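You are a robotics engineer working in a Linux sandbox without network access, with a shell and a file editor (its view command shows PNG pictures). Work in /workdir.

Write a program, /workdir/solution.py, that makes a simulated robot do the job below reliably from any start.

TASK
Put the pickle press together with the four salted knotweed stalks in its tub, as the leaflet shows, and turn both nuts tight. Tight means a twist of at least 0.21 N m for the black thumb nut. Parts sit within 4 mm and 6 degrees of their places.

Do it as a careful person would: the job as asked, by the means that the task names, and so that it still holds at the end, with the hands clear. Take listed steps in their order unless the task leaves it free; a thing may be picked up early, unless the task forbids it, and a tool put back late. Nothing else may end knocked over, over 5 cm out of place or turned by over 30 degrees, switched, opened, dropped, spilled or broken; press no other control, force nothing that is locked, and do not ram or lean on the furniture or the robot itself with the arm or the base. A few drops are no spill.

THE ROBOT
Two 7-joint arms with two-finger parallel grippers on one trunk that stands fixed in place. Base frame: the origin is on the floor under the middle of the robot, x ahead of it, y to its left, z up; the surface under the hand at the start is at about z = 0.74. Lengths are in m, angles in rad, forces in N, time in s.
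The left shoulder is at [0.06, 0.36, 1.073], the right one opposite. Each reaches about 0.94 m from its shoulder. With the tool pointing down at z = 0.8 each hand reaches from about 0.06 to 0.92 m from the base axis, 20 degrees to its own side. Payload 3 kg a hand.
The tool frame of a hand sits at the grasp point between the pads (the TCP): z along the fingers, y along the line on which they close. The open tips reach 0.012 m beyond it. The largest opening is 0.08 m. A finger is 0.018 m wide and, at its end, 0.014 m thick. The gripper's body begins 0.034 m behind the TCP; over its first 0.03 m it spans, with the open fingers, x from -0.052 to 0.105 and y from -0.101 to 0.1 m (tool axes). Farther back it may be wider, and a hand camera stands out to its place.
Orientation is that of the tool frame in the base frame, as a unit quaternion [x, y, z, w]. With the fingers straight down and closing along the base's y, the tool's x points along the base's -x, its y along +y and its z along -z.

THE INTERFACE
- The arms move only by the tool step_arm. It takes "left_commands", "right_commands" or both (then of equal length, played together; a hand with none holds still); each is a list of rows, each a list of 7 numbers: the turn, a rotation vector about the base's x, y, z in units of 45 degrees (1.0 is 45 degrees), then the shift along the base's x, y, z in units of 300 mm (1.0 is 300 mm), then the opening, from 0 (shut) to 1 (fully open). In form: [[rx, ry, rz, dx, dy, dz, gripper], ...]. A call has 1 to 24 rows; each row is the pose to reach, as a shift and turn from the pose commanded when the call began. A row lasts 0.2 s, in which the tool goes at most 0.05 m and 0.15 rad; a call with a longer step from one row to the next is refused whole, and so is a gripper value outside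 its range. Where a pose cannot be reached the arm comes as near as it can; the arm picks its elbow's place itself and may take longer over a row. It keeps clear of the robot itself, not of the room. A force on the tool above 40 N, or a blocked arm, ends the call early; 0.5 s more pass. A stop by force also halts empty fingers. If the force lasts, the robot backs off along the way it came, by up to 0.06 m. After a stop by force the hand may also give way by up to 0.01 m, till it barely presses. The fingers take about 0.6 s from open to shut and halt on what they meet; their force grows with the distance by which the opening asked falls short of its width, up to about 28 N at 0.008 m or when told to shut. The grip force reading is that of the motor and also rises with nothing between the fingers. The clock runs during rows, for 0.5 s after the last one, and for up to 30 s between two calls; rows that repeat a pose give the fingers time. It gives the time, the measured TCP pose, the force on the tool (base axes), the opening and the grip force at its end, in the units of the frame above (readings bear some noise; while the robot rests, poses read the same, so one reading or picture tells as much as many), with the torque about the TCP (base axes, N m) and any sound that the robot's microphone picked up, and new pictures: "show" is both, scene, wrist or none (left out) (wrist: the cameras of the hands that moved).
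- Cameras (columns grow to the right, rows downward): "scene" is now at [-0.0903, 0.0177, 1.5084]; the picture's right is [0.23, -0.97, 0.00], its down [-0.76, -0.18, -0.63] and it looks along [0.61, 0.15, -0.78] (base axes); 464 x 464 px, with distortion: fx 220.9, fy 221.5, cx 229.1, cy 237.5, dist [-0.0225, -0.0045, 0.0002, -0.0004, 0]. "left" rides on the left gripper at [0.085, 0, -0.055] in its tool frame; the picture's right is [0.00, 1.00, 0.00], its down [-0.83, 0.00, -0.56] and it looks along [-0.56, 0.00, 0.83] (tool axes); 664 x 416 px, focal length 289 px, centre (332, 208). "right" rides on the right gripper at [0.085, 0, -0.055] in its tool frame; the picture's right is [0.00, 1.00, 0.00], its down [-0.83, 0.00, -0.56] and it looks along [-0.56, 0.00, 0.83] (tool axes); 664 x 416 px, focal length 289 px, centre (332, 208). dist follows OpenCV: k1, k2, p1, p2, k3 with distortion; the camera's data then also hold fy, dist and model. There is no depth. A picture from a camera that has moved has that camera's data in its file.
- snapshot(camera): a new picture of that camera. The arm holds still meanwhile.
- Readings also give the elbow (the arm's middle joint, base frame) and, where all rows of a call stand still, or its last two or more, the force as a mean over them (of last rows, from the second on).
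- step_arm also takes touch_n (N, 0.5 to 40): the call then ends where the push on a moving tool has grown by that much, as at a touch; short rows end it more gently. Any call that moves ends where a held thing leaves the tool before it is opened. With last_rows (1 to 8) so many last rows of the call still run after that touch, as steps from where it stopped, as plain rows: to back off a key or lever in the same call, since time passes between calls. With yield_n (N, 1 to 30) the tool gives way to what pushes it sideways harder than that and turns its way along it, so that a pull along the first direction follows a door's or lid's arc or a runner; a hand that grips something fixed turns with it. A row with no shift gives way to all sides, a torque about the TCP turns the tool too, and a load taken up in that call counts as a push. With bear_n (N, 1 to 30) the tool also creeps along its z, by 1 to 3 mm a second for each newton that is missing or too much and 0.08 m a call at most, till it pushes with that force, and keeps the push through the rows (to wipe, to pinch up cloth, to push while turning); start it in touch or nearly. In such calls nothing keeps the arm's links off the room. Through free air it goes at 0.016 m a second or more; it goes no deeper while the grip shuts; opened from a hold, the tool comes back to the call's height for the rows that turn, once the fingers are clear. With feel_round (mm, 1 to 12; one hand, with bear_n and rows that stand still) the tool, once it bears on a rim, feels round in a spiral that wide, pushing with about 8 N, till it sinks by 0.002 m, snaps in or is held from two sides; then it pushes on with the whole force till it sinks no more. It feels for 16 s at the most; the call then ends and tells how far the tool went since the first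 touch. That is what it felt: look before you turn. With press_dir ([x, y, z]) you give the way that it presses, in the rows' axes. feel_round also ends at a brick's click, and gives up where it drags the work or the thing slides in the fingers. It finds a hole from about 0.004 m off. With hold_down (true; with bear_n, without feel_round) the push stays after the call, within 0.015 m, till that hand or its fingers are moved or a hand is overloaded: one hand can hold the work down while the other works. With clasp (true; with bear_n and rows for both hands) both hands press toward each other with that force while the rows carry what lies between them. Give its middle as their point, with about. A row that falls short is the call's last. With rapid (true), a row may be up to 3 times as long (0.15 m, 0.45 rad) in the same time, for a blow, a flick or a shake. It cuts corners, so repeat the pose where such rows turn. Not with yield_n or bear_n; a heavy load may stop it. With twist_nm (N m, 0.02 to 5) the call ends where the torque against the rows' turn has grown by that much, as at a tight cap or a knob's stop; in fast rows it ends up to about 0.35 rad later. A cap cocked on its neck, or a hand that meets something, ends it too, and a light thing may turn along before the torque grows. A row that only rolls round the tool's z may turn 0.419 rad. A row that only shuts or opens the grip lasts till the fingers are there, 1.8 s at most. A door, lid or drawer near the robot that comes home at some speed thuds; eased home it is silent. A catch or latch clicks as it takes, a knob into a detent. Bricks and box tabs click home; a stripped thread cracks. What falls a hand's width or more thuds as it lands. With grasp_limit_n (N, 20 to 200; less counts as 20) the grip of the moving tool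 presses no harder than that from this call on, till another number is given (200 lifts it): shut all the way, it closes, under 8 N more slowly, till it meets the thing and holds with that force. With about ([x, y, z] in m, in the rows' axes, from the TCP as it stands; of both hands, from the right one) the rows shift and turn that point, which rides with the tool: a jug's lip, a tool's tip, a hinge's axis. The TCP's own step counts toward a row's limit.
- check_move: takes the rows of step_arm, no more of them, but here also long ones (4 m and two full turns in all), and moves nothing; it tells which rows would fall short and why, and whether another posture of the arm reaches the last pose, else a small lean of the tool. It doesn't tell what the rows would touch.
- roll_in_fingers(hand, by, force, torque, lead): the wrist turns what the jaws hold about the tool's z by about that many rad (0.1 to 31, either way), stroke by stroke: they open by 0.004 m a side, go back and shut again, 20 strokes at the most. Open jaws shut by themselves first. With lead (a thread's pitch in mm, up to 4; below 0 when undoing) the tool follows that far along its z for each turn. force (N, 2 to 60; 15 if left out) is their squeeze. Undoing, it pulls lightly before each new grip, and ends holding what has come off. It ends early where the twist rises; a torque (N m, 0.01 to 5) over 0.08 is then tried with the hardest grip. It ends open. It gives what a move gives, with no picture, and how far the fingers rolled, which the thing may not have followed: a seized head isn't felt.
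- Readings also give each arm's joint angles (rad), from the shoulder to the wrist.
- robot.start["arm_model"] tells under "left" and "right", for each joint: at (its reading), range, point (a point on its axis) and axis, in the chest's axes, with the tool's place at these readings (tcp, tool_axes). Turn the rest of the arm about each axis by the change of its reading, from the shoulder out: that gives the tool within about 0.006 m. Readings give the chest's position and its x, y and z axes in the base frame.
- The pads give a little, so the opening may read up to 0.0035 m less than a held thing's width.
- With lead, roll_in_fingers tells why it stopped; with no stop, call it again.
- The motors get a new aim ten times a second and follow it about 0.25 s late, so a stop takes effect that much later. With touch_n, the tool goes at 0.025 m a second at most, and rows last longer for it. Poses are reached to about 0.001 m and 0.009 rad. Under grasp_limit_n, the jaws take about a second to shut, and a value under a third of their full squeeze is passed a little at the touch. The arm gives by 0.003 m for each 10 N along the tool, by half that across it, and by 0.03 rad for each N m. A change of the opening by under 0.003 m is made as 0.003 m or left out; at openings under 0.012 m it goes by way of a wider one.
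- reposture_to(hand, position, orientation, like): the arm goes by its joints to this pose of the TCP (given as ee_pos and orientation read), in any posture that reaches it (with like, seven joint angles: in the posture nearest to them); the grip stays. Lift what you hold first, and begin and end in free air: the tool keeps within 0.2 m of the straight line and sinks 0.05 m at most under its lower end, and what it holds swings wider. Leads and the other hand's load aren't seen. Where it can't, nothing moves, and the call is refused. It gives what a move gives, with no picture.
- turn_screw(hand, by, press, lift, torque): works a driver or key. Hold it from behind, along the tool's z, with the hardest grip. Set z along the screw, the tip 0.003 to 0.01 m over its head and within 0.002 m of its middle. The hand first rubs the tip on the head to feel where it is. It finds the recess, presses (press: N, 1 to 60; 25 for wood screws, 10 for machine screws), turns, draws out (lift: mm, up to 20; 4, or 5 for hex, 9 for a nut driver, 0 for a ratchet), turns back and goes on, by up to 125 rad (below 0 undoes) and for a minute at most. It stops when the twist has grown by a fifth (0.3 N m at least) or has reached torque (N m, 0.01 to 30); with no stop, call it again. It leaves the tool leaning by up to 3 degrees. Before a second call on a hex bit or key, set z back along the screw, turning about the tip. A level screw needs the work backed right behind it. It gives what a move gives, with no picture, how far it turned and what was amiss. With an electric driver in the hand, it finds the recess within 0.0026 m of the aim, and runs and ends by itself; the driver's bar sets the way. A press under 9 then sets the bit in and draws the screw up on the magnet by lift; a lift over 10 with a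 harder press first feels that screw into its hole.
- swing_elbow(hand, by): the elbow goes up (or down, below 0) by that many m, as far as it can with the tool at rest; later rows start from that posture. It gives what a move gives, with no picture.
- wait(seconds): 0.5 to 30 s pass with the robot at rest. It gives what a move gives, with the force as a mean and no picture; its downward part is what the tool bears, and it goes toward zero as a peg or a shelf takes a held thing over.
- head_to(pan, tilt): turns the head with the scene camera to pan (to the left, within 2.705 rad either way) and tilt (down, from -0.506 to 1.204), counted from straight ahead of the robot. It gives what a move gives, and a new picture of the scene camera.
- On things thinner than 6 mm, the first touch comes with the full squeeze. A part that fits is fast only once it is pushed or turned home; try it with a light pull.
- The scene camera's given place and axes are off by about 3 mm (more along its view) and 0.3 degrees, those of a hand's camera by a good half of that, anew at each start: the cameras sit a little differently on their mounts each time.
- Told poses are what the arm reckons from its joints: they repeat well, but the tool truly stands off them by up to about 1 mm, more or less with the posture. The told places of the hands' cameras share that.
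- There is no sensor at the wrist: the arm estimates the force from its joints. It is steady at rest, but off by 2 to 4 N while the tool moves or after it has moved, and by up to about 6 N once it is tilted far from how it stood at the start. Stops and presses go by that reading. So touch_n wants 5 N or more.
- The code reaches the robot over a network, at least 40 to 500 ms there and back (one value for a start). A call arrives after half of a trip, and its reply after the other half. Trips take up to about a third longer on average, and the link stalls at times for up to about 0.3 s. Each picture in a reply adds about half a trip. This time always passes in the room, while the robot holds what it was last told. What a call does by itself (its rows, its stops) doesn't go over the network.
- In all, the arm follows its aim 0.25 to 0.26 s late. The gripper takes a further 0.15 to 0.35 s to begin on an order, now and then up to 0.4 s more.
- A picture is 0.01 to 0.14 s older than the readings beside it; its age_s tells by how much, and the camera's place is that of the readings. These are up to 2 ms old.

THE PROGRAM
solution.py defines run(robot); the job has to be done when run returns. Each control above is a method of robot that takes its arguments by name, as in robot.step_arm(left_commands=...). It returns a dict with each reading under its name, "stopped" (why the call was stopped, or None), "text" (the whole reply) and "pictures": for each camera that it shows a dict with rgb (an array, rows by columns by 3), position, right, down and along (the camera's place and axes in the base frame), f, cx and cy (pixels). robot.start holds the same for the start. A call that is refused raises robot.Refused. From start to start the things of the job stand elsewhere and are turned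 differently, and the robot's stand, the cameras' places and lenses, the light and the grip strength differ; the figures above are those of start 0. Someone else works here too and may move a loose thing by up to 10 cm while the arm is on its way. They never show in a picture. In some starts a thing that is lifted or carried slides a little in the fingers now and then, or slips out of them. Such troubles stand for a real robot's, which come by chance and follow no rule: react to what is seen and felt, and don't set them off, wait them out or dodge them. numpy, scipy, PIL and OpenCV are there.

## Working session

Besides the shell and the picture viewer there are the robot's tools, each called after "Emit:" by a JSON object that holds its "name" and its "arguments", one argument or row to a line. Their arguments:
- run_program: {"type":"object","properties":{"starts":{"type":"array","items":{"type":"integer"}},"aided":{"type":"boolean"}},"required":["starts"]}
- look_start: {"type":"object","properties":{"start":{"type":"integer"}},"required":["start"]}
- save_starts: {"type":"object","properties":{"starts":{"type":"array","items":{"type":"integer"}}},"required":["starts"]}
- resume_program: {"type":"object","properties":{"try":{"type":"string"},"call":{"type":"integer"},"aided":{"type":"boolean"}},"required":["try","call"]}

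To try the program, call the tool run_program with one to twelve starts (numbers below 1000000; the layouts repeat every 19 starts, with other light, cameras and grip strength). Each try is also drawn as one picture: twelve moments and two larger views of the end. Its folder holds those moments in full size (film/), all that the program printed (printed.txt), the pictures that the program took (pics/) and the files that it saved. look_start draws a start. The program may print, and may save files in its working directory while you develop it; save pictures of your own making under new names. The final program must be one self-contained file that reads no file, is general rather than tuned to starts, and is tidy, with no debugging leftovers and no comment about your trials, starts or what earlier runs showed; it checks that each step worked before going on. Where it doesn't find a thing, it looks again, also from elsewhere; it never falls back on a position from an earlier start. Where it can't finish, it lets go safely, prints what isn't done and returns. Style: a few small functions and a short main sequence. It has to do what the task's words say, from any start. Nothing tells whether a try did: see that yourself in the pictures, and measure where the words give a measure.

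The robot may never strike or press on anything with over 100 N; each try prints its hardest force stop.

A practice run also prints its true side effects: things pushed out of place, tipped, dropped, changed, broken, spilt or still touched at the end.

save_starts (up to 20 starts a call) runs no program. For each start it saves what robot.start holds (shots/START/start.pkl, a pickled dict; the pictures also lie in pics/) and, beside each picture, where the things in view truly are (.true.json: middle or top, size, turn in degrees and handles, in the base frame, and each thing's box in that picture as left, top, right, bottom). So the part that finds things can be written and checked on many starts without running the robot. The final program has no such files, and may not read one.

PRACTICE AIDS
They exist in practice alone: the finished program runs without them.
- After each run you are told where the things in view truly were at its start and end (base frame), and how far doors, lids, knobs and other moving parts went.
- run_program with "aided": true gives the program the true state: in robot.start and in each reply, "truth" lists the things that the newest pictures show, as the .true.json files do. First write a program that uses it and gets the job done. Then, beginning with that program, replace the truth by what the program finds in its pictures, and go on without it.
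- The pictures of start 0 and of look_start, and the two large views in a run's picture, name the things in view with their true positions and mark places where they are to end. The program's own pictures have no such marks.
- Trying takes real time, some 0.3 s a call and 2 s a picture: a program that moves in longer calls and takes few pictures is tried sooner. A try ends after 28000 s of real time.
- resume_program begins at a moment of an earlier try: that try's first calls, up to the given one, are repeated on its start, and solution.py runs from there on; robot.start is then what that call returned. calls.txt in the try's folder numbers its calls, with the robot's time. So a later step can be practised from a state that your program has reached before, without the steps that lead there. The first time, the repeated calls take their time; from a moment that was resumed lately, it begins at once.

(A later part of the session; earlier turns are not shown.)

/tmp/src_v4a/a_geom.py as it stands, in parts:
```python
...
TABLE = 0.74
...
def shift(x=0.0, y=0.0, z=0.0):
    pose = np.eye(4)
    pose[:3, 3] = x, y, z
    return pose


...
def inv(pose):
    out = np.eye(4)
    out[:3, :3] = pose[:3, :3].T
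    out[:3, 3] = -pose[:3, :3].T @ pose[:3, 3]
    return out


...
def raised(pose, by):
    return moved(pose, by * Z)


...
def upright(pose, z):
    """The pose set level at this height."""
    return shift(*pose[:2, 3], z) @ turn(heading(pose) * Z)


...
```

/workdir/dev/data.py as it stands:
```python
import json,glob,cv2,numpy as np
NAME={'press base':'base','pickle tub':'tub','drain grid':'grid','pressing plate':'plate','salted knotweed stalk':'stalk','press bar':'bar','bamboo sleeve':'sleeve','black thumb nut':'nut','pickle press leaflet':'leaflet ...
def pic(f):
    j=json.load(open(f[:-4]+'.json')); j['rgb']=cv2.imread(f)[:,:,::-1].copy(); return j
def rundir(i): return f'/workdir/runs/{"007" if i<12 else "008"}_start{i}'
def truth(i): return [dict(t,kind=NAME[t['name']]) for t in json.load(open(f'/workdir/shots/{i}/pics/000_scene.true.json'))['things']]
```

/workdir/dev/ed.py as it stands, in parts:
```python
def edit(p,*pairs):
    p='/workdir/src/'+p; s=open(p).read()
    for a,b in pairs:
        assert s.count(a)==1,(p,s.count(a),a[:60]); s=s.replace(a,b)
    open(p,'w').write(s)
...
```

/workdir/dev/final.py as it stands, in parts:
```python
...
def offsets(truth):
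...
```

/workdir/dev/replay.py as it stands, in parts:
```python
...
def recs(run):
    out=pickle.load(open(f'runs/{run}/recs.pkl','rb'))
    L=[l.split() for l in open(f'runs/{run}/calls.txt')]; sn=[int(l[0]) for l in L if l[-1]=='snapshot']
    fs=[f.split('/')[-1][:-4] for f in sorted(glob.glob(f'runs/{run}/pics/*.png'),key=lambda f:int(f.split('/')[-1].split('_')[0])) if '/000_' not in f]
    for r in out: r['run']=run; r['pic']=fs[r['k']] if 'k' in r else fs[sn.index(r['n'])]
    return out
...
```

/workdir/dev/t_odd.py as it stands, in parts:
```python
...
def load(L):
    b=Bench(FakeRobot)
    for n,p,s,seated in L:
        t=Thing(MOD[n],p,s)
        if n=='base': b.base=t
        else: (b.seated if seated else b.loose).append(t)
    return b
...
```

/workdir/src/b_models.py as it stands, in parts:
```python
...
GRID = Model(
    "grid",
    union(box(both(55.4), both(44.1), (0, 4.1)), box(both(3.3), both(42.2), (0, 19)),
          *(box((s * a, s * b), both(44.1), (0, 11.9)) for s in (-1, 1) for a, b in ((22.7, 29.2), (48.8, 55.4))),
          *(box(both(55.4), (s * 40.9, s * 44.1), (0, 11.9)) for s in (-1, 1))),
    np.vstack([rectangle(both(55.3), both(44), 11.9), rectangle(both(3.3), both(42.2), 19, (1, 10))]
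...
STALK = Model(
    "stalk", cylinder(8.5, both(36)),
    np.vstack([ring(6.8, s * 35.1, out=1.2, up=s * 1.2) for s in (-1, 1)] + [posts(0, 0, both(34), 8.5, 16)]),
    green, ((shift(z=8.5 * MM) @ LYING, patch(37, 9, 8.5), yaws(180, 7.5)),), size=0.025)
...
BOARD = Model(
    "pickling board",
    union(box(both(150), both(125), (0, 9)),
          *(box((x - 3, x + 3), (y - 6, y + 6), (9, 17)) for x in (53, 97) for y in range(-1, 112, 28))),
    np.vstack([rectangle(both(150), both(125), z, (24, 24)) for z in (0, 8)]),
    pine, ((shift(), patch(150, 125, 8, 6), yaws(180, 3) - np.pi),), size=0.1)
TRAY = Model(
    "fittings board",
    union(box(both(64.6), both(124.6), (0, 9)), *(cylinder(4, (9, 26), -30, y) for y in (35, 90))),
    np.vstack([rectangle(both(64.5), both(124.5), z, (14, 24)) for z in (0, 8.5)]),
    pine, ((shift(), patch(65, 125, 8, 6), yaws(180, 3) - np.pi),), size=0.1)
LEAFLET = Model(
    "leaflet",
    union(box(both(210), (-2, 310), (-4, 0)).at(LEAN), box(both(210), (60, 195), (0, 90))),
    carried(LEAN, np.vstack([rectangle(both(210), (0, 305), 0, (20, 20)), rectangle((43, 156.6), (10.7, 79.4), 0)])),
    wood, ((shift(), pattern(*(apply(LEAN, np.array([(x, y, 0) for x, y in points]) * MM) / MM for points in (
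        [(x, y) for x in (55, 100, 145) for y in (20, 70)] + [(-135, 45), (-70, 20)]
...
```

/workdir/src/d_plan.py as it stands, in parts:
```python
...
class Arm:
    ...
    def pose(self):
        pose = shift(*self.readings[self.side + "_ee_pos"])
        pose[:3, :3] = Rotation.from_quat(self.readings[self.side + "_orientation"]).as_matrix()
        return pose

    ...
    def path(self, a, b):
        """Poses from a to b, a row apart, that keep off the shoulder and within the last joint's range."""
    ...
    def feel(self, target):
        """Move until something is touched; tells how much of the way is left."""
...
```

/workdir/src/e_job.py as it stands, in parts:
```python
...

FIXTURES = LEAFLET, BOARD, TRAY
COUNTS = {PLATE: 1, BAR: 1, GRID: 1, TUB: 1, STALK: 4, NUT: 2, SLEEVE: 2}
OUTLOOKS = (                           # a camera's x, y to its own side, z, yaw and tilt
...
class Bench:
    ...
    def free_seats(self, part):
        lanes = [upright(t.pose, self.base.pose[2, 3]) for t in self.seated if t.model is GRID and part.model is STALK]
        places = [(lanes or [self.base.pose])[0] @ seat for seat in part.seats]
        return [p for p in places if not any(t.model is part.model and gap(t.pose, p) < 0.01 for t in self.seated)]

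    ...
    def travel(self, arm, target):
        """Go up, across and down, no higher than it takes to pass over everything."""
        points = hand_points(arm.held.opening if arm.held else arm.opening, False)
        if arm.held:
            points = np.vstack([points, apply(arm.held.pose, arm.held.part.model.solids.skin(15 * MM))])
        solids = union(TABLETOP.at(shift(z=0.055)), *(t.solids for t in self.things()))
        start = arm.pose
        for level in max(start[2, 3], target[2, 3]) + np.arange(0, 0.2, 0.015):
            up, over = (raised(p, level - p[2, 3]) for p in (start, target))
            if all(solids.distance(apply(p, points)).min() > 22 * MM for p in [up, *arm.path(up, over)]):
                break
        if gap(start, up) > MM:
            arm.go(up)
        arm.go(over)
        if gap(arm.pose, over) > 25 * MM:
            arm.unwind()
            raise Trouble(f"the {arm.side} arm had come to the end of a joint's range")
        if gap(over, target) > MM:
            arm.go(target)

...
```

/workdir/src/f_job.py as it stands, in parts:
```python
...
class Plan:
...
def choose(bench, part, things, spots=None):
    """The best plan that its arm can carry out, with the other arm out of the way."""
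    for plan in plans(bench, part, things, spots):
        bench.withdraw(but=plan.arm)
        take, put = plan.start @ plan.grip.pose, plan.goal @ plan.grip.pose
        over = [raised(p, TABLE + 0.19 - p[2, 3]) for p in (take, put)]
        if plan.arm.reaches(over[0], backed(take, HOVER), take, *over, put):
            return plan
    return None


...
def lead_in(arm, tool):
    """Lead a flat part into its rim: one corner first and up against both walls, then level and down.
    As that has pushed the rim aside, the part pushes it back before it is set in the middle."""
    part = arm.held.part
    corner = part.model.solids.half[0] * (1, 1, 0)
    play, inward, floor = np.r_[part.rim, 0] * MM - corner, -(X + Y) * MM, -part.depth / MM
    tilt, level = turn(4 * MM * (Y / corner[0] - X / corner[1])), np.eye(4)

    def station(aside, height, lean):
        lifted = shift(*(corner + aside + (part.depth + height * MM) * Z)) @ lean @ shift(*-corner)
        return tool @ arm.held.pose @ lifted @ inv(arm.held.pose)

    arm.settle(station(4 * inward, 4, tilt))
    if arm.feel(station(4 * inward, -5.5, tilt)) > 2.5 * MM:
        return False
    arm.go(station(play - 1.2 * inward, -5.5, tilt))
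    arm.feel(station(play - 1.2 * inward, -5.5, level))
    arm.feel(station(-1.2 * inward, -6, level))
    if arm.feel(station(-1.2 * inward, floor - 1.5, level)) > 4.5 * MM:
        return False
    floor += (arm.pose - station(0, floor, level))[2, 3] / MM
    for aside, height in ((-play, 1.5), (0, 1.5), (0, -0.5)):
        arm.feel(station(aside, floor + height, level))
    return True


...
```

View /workdir/runs/028_start48/film.png

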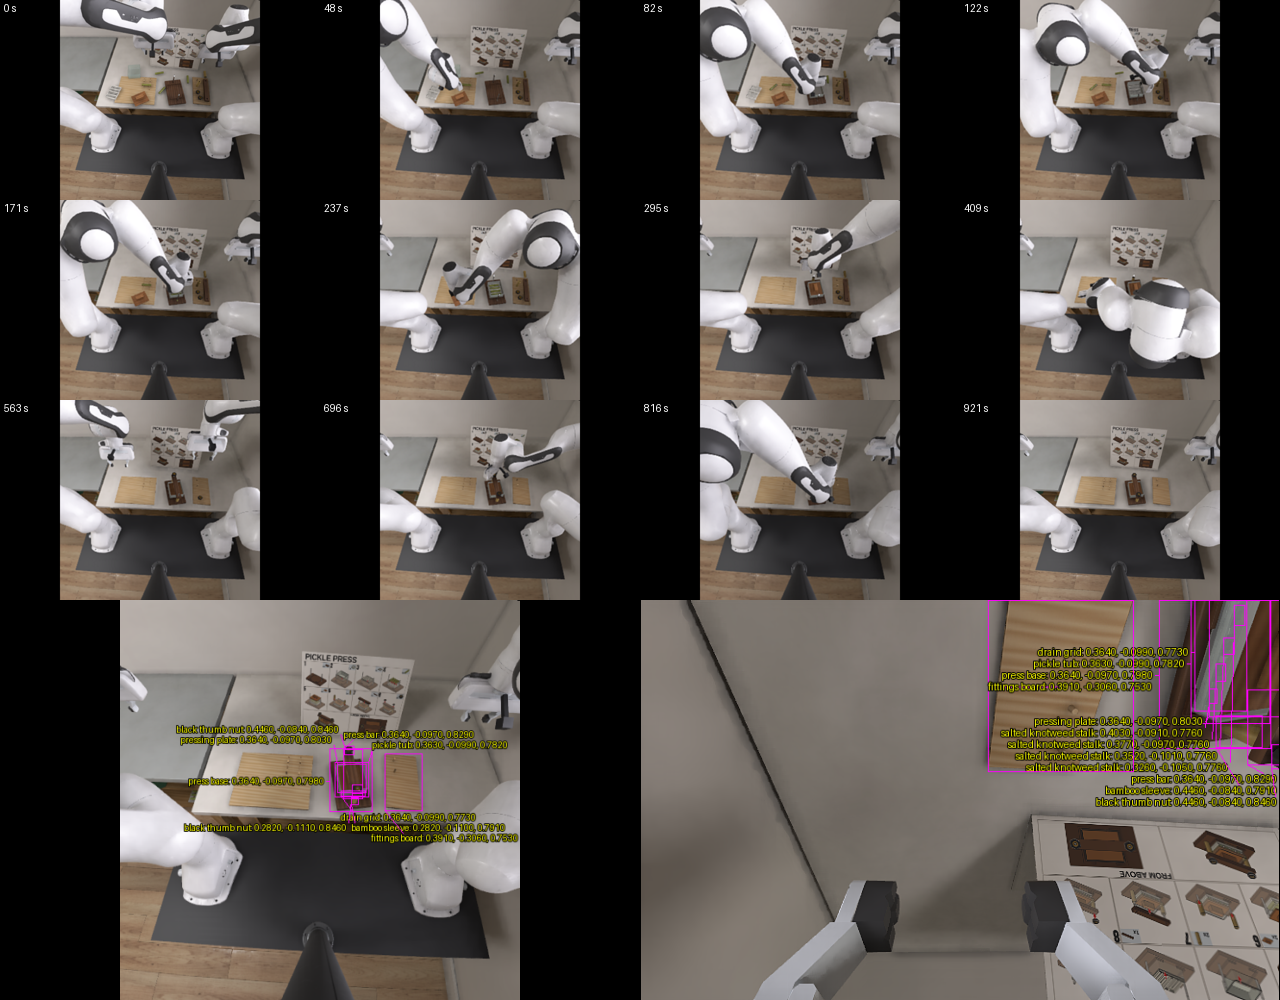

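```bash
cd /workdir && cat > dev/t_off.py <<'EOF'
import sys; sys.path[:0]=['dev']
from final import *
A=[];G=[];T=[];names=[]
for d in sorted(sum([glob.glob(a) for a in sys.argv[1:]],[])):
    if 'tight.' not in open(d+'/printed.txt').read(): continue
    R=pickle.load(open(d+'/recs.pkl','rb')); acc={}
    for r in R[-12:]:
        for k,v in (offsets(r['truth'] or []) or {}).items(): acc.setdefault(k,[]).append(v)
    o={k:np.mean(v,0) for k,v in acc.items()}
    if ('grid',0) not in o or ('tub',0) not in o: continue
    for x in (-39,-13,13,39):
        if ('stalk',x) in o: A.append(o['stalk',x]); G.append(o['grid',0]); T.append(o['tub',0]); names.append(d[5:])
A,G,T=map(np.array,(A,G,T))
for n,v in (('tub-base',T),('grid-tub',G-T),('grid-base',G),('stalk-grid',A-G),('stalk-base',A),('stalk half',A-G*(0,.5))):
    h=np.hypot(*v.T); print(n,'rms',np.sqrt((v**2).mean(0)).round(2),'max',np.abs(v).max(0).round(1),'norm top',np.sort(h)[::-1][:6].round(1),len(v))
print(np.corrcoef(np.c_[T,G-T,A-G].T).round(2))
EOF
python3 dev/t_off.py 'runs/021_*' 'runs/024_*' 'runs/028_*'; awk -F'[][ ]' '$2>285 && $2<330' runs/028_start42/log.txt | cut -c1-170; awk -F'[][ ]' '$2>385 && $2<420' runs/028_start48/log.txt | cut -c1-170;  awk -F'[][ ]' '$2>256 && $2<290' runs/028_start47/log.txt | cut -c1-170
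```

```text
tub-base rms [0.93 0.9 ] max [1.6 1.7] norm top [1.9 1.9 1.9 1.9 1.8 1.8] 96
grid-tub rms [0.62 0.86] max [1.5 2. ] norm top [2.  2.  2.  2.  1.6 1.6] 96
grid-base rms [1.28 1.37] max [2.3 2.9] norm top [3.2 3.2 3.2 3.2 2.8 2.8] 96
stalk-grid rms [0.74 0.75] max [1.5 2.4] norm top [2.5 2.3 2.1 1.9 1.9 1.7] 96
stalk-base rms [1.52 1.48] max [3.1 3.9] norm top [4.6 3.6 3.5 3.3 3.3 3.2] 96
stalk half rms [1.52 0.95] max [3.1 2.9] norm top [3.7 3.2 3.2 3.1 3.  3. ] 96
[[ 1.    0.68  0.31  0.17  0.01  0.12]
 [ 0.68  1.    0.35  0.21  0.09  0.11]
 [ 0.31  0.35  1.   -0.12  0.01  0.28]
 [ 0.17  0.21 -0.12  1.   -0.09 -0.29]
 [ 0.01  0.09  0.01 -0.09  1.    0.  ]
 [ 0.12  0.11  0.28 -0.29  0.    1.  ]]
[286 367s]   step {'touch_n': 8} stopped in row 1 (right hand): the force on the tool changed by as much as was asked; the   T 0.15 F [1.0, -1.7, 1.7] w 0.0281 q7 -0.833 
[286 367s]  insert True d[ 0.3 -0.1  0.1] r[ 0.2 -0.2 -0.1]
[290 370s]  refit press m0.83 d[-0.4  0.4  0.1] r[0.1 0.1 0.3] err[-1.1  0.7  0.1] yaw53
[290 370s]  refit base m0.90 d[ 0.1 -0.1 -0. ] r[ 0.   0.  -0.3] err[-1.   0.7 -0. ] yaw53
[290 370s]  refit nut m0.93 d[ 0.2 -0.3 -0. ] r[ 0.2  0.2 -1.2] err[-0.8  0.2  0.3] yaw82
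[293 375s] PICK nut left at [ 0.239 -0.212  0.74 ] g[0] cost 0.9 lean 0,0
[294 380s]   SHORT left [ 0.239 -0.212  1.05 ] d[ 1.3  8.8 -0.3] r[ 0.4 -0.2 -0.4] [-0.744, -0.426, 1.873, 1.909, 0.443, 1.141, 1.103]
[295 381s]   SHORT left [ 0.239 -0.212  0.823] d[  1.2   7.5 224.6] r[-0.1 -0.1 -0.4] [-0.745, -0.428, 1.878, 1.915, 0.45, 1.131, 1.1]
[296 381s]  refit nut m0.87 d[-0.2  0.3 -0. ] r[ 0.  -0.1  6.1] err[-0.9  0.8  0.5] yaw13
[297 382s]   SHORT left [ 0.239 -0.212  0.783] d[  1.5   7.3 264.7] r[-0.   0.  -6.5] [-0.745, -0.428, 1.876, 1.915, 0.45, 1.131, 1.1]
[298 383s]   SHORT left [ 0.239 -0.212  0.783] d[  1.5   7.3 264.7] r[-0.   0.  -6.5] [-0.745, -0.428, 1.878, 1.915, 0.45, 1.131, 1.1]
[298 383s] TROUBLE the left arm does not get where it should
[310 397s] identify True lea0.83 pic0.85 fit0.97 nut0.87 seated 11 | 
[313 405s] PICK nut left at [ 0.239 -0.213  0.74 ] g[0] cost 0.6 lean 0,0
[317 413s]  refit nut m0.90 d[ 0.1 -0.4  0. ] r[0.1 0.1 1.8] err[-0.8  0.   0.5] yaw13
[322 420s]  picked True 0.0281
[326 427s]  refit nut held m0.84 d[ 0.   0.  -0.1] r[-0.1 -0.3 -0.1] err[-0.2 -0.3 -0.9] yaw143
[326 427s]  refit press m0.78/0.78 d[-0.3  0.1 -0. ] r[0.1 0.  0.1] err[-0.7  0.4 -0. ] yaw53
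[326 427s]  refit base m0.75 d[-0.1 -0.  -0. ] r[ 0.1  0.  -0.1] err[-0.8  0.4 -0. ] yaw53
[328 428s]  refit nut held m0.88 d[-0. -0. -0.] r[-0.1 -0.1 -0.3] err[-0.5 -0.5 -0.7] yaw143
[328 428s]  refit press m0.77/0.77 d[-0.1 -0.1  0. ] r[ 0.  -0.1  0.1] err[-0.9  0.4  0. ] yaw53
[328 428s]  refit base m0.74 d[-0. -0.  0.] r[-0.  -0.1 -0.1] err[-1.   0.4  0. ] yaw53
[388 530s]  refit press m0.85 d[ 0.3 -0.1  0.1] r[ 0.1 -0.  -0.2] err[1.  0.2 0.1] yaw-170
[388 530s]  refit base m0.92 d[ 0.1 -0.3  0. ] r[-0. -0. -0.] err[1.1 0.1 0. ] yaw-170
[388 530s]  refit nut m0.93 d[ 0.  -0.1  0.1] r[ 0.  -0.1  1. ] err[ 0.8 -0.6  0.5] yaw100
[391 534s] PICK nut left at [ 0.314 -0.286  0.749] g[0] cost 1.5 lean 0,0
[392 539s]   SHORT left [ 0.314 -0.286  1.05 ] d[ 10.8 101.7  -0.3] r[-0.1  0.1  8.5] [0.607, 0.22, 0.546, 1.878, -0.126, 1.075, 0.047]
[394 543s] TROUBLE the left arm had come to the end of a joint's range
[406 556s] identify True lea0.79 pic0.74 fit0.92 nut0.93 seated 11 | 
[408 564s]   elbow right [-0.042, -0.5811, 1.291] tool [0.4088, -0.4206, 1.0506]
[409 564s] PICK nut left at [ 0.314 -0.286  0.749] g[0] cost 1.0 lean 0,0
[412 570s]  refit nut m0.90 d[ 0.3  0.3 -0. ] r[ 0.  -0.   1.2] err[0.5 0.4 0.3] yaw106
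[417 577s]  picked True 0.0282
[258 405s]  refit press m0.66/0.65 d[ 0.2 -0.2 -0.1] r[-0.   0.   0.2] err[ 0.3 -0.5 -0.1] yaw-89
[258 405s]  refit base m0.57 d[ 0.  -0.5 -0.2] r[-0.1 -0.1 -0.1] err[ 0.2 -1.  -0.2] yaw-89
[258 405s]  refit bar m0.89 d[0.3 0.2 0.3] r[-0.4 -0.   0.2] err[ 0.5 -0.7  0.1] yaw91
[259 405s] PICK nut right at [ 0.398 -0.172  0.749] g[0] cost 0.1 lean 0,0
[262 410s]  refit nut m0.89 d[ 1.8 -0.3 -0.1] r[ 0.   0.  -0.9] err[ 0.4 -1.3  0.4] yaw88
[267 419s] TROUBLE the fingers missed the nut
[280 442s]  recheck bar m0.68/0.65 d[ 0.2  0.4 -0.2] r[ 0.3 -0.1  0.3] err[-1.4 -0.8 -0.3] yaw91
[280 442s] identify True lea0.72 pic0.66 fit0.94 nut0.92 nut0.70 seated 10 | 
[283 456s] PICK nut right at [ 0.361 -0.218  0.749] g[0] cost 0.1 lean 0,0
[286 460s]  refit nut m0.89 d[ 0.8 -0.3 -0. ] r[-0.  -0.   0.4] err[-0.9 -0.6  0.3] yaw92
```

```bash
cd /workdir && cat > dev/t_off2.py <<'EOF'
import sys; sys.path[:0]=['dev']
from final import *
def world(truth):
    out={}
    for t in truth or []:
        n=NAME.get(t['name'])
        if n in('base','tub','grid','plate'): out[n]=np.array(t['centre'][:2])*1e3
    return out
res={}
for d in sorted(sum([glob.glob(a) for a in sys.argv[1:]],[])):
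    if 'tight.' not in open(d+'/printed.txt').read(): continue
    R=pickle.load(open(d+'/recs.pkl','rb'))
    for name in('tub','grid','plate'):
        held=[i for i,r in enumerate(R) if r['model']==name and not r['others']]
        if not held: continue
        i=held[-1]; F=R[i]['out'][:2,:2]; before=world(R[i]['truth'])
        j=[k for k in range(i,len(R)) if R[k]['model']==name and R[k]['others']]
        if not j: continue
        after=world(R[j[0]]['truth'])
        if 'base' not in before or 'base' not in after: continue
        row=res.setdefault(name,{})
        row.setdefault('base moved',[]).append((after['base']-before['base'])@F)
        for n in ('tub','grid','plate')[:('tub','grid','plate').index(name)+1]:
            if n in after: row.setdefault(n+' after',[]).append((after[n]-after['base'])@F)
            if n in before and n!=name: row.setdefault(n+' before',[]).append((before[n]-before['base'])@F)
        row.setdefault(name+' vs old base',[]).append((after[name]-before['base'])@F)
for name,row in res.items():
    print(name)
    for k,v in row.items(): v=np.array(v); print('   ',k,len(v),'mean',v.mean(0).round(2),'sd',v.std(0).round(2))
EOF
python3 dev/t_off2.py 'runs/024_*' 'runs/028_*' 'runs/025_*' 'runs/026_*'
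```

```text
tub
    base moved 18 mean [0.5  0.64] sd [0.8 0.6]
    tub after 18 mean [-0.64 -0.8 ] sd [0.68 0.53]
    tub vs old base 18 mean [-0.14 -0.15] sd [0.88 0.72]
grid
    base moved 18 mean [0.3  0.36] sd [0.43 0.66]
    tub after 18 mean [-0.08 -0.74] sd [0.42 0.46]
    tub before 18 mean [0.33 0.42] sd [0.87 0.85]
    grid after 18 mean [-0.24 -0.36] sd [0.81 1.08]
    grid vs old base 18 mean [0.05 0.  ] sd [1.   1.27]
plate
    base moved 18 mean [0.37 0.38] sd [0.53 0.52]
    tub after 18 mean [-0.79 -0.35] sd [0.52 0.56]
    tub before 18 mean [ 0.15 -0.12] sd [0.46 0.83]
    grid after 18 mean [-0.91 -0.34] sd [0.81 1.53]
    grid before 18 mean [-0.16 -0.03] sd [0.78 1.17]
    plate after 18 mean [-0.41 -0.26] sd [0.78 0.52]
    plate vs old base 18 mean [-0.05  0.12] sd [0.7  0.57]
```

```bash
cd /workdir && cp -r src /tmp/src_v4b && python3 - <<'EOF'
exec(open('dev/ed.py').read())
edit('e_job.py',
('''        lanes = [upright(t.pose, self.base.pose[2, 3]) for t in self.seated if t.model is GRID and part.model is STALK]
        places = [(lanes or [self.base.pose])[0] @ seat for seat in part.seats]
''','''        """The part's places that are still empty; a stalk's follow the lanes of the grid as it lies."""
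        frame = self.base.pose
        for grid in [t for t in self.seated if t.model is GRID and part.model is STALK]:
            frame = upright(grid.pose, frame[2, 3]) @ shift(y=(inv(grid.pose) @ frame)[1, 3] / 2)
        places = [frame @ seat for seat in part.seats]
'''),
('''        for level in max(start[2, 3], target[2, 3]) + np.arange(0, 0.2, 0.015):
            up, over = (raised(p, level - p[2, 3]) for p in (start, target))
''','''        for level in min(max(start[2, 3], target[2, 3]), CRUISE) + np.arange(0, 0.25, 0.015):
            up, over = (raised(p, max(0.0, level - p[2, 3])) for p in (start, target))
'''),
('''FIXTURES = LEAFLET, BOARD, TRAY
''','''CRUISE = TABLE + 0.19
FIXTURES = LEAFLET, BOARD, TRAY
'''))
edit('f_job.py',
('raised(p, TABLE + 0.19 - p[2, 3])','raised(p, CRUISE - p[2, 3])'),
('''        arm.feel(station(aside, floor + height, level))''','''        arm.feel(station(aside - 0.45 * inward, floor + height, level))'''))
EOF
python3 dev/build.py
```

```text
1666 lines
```

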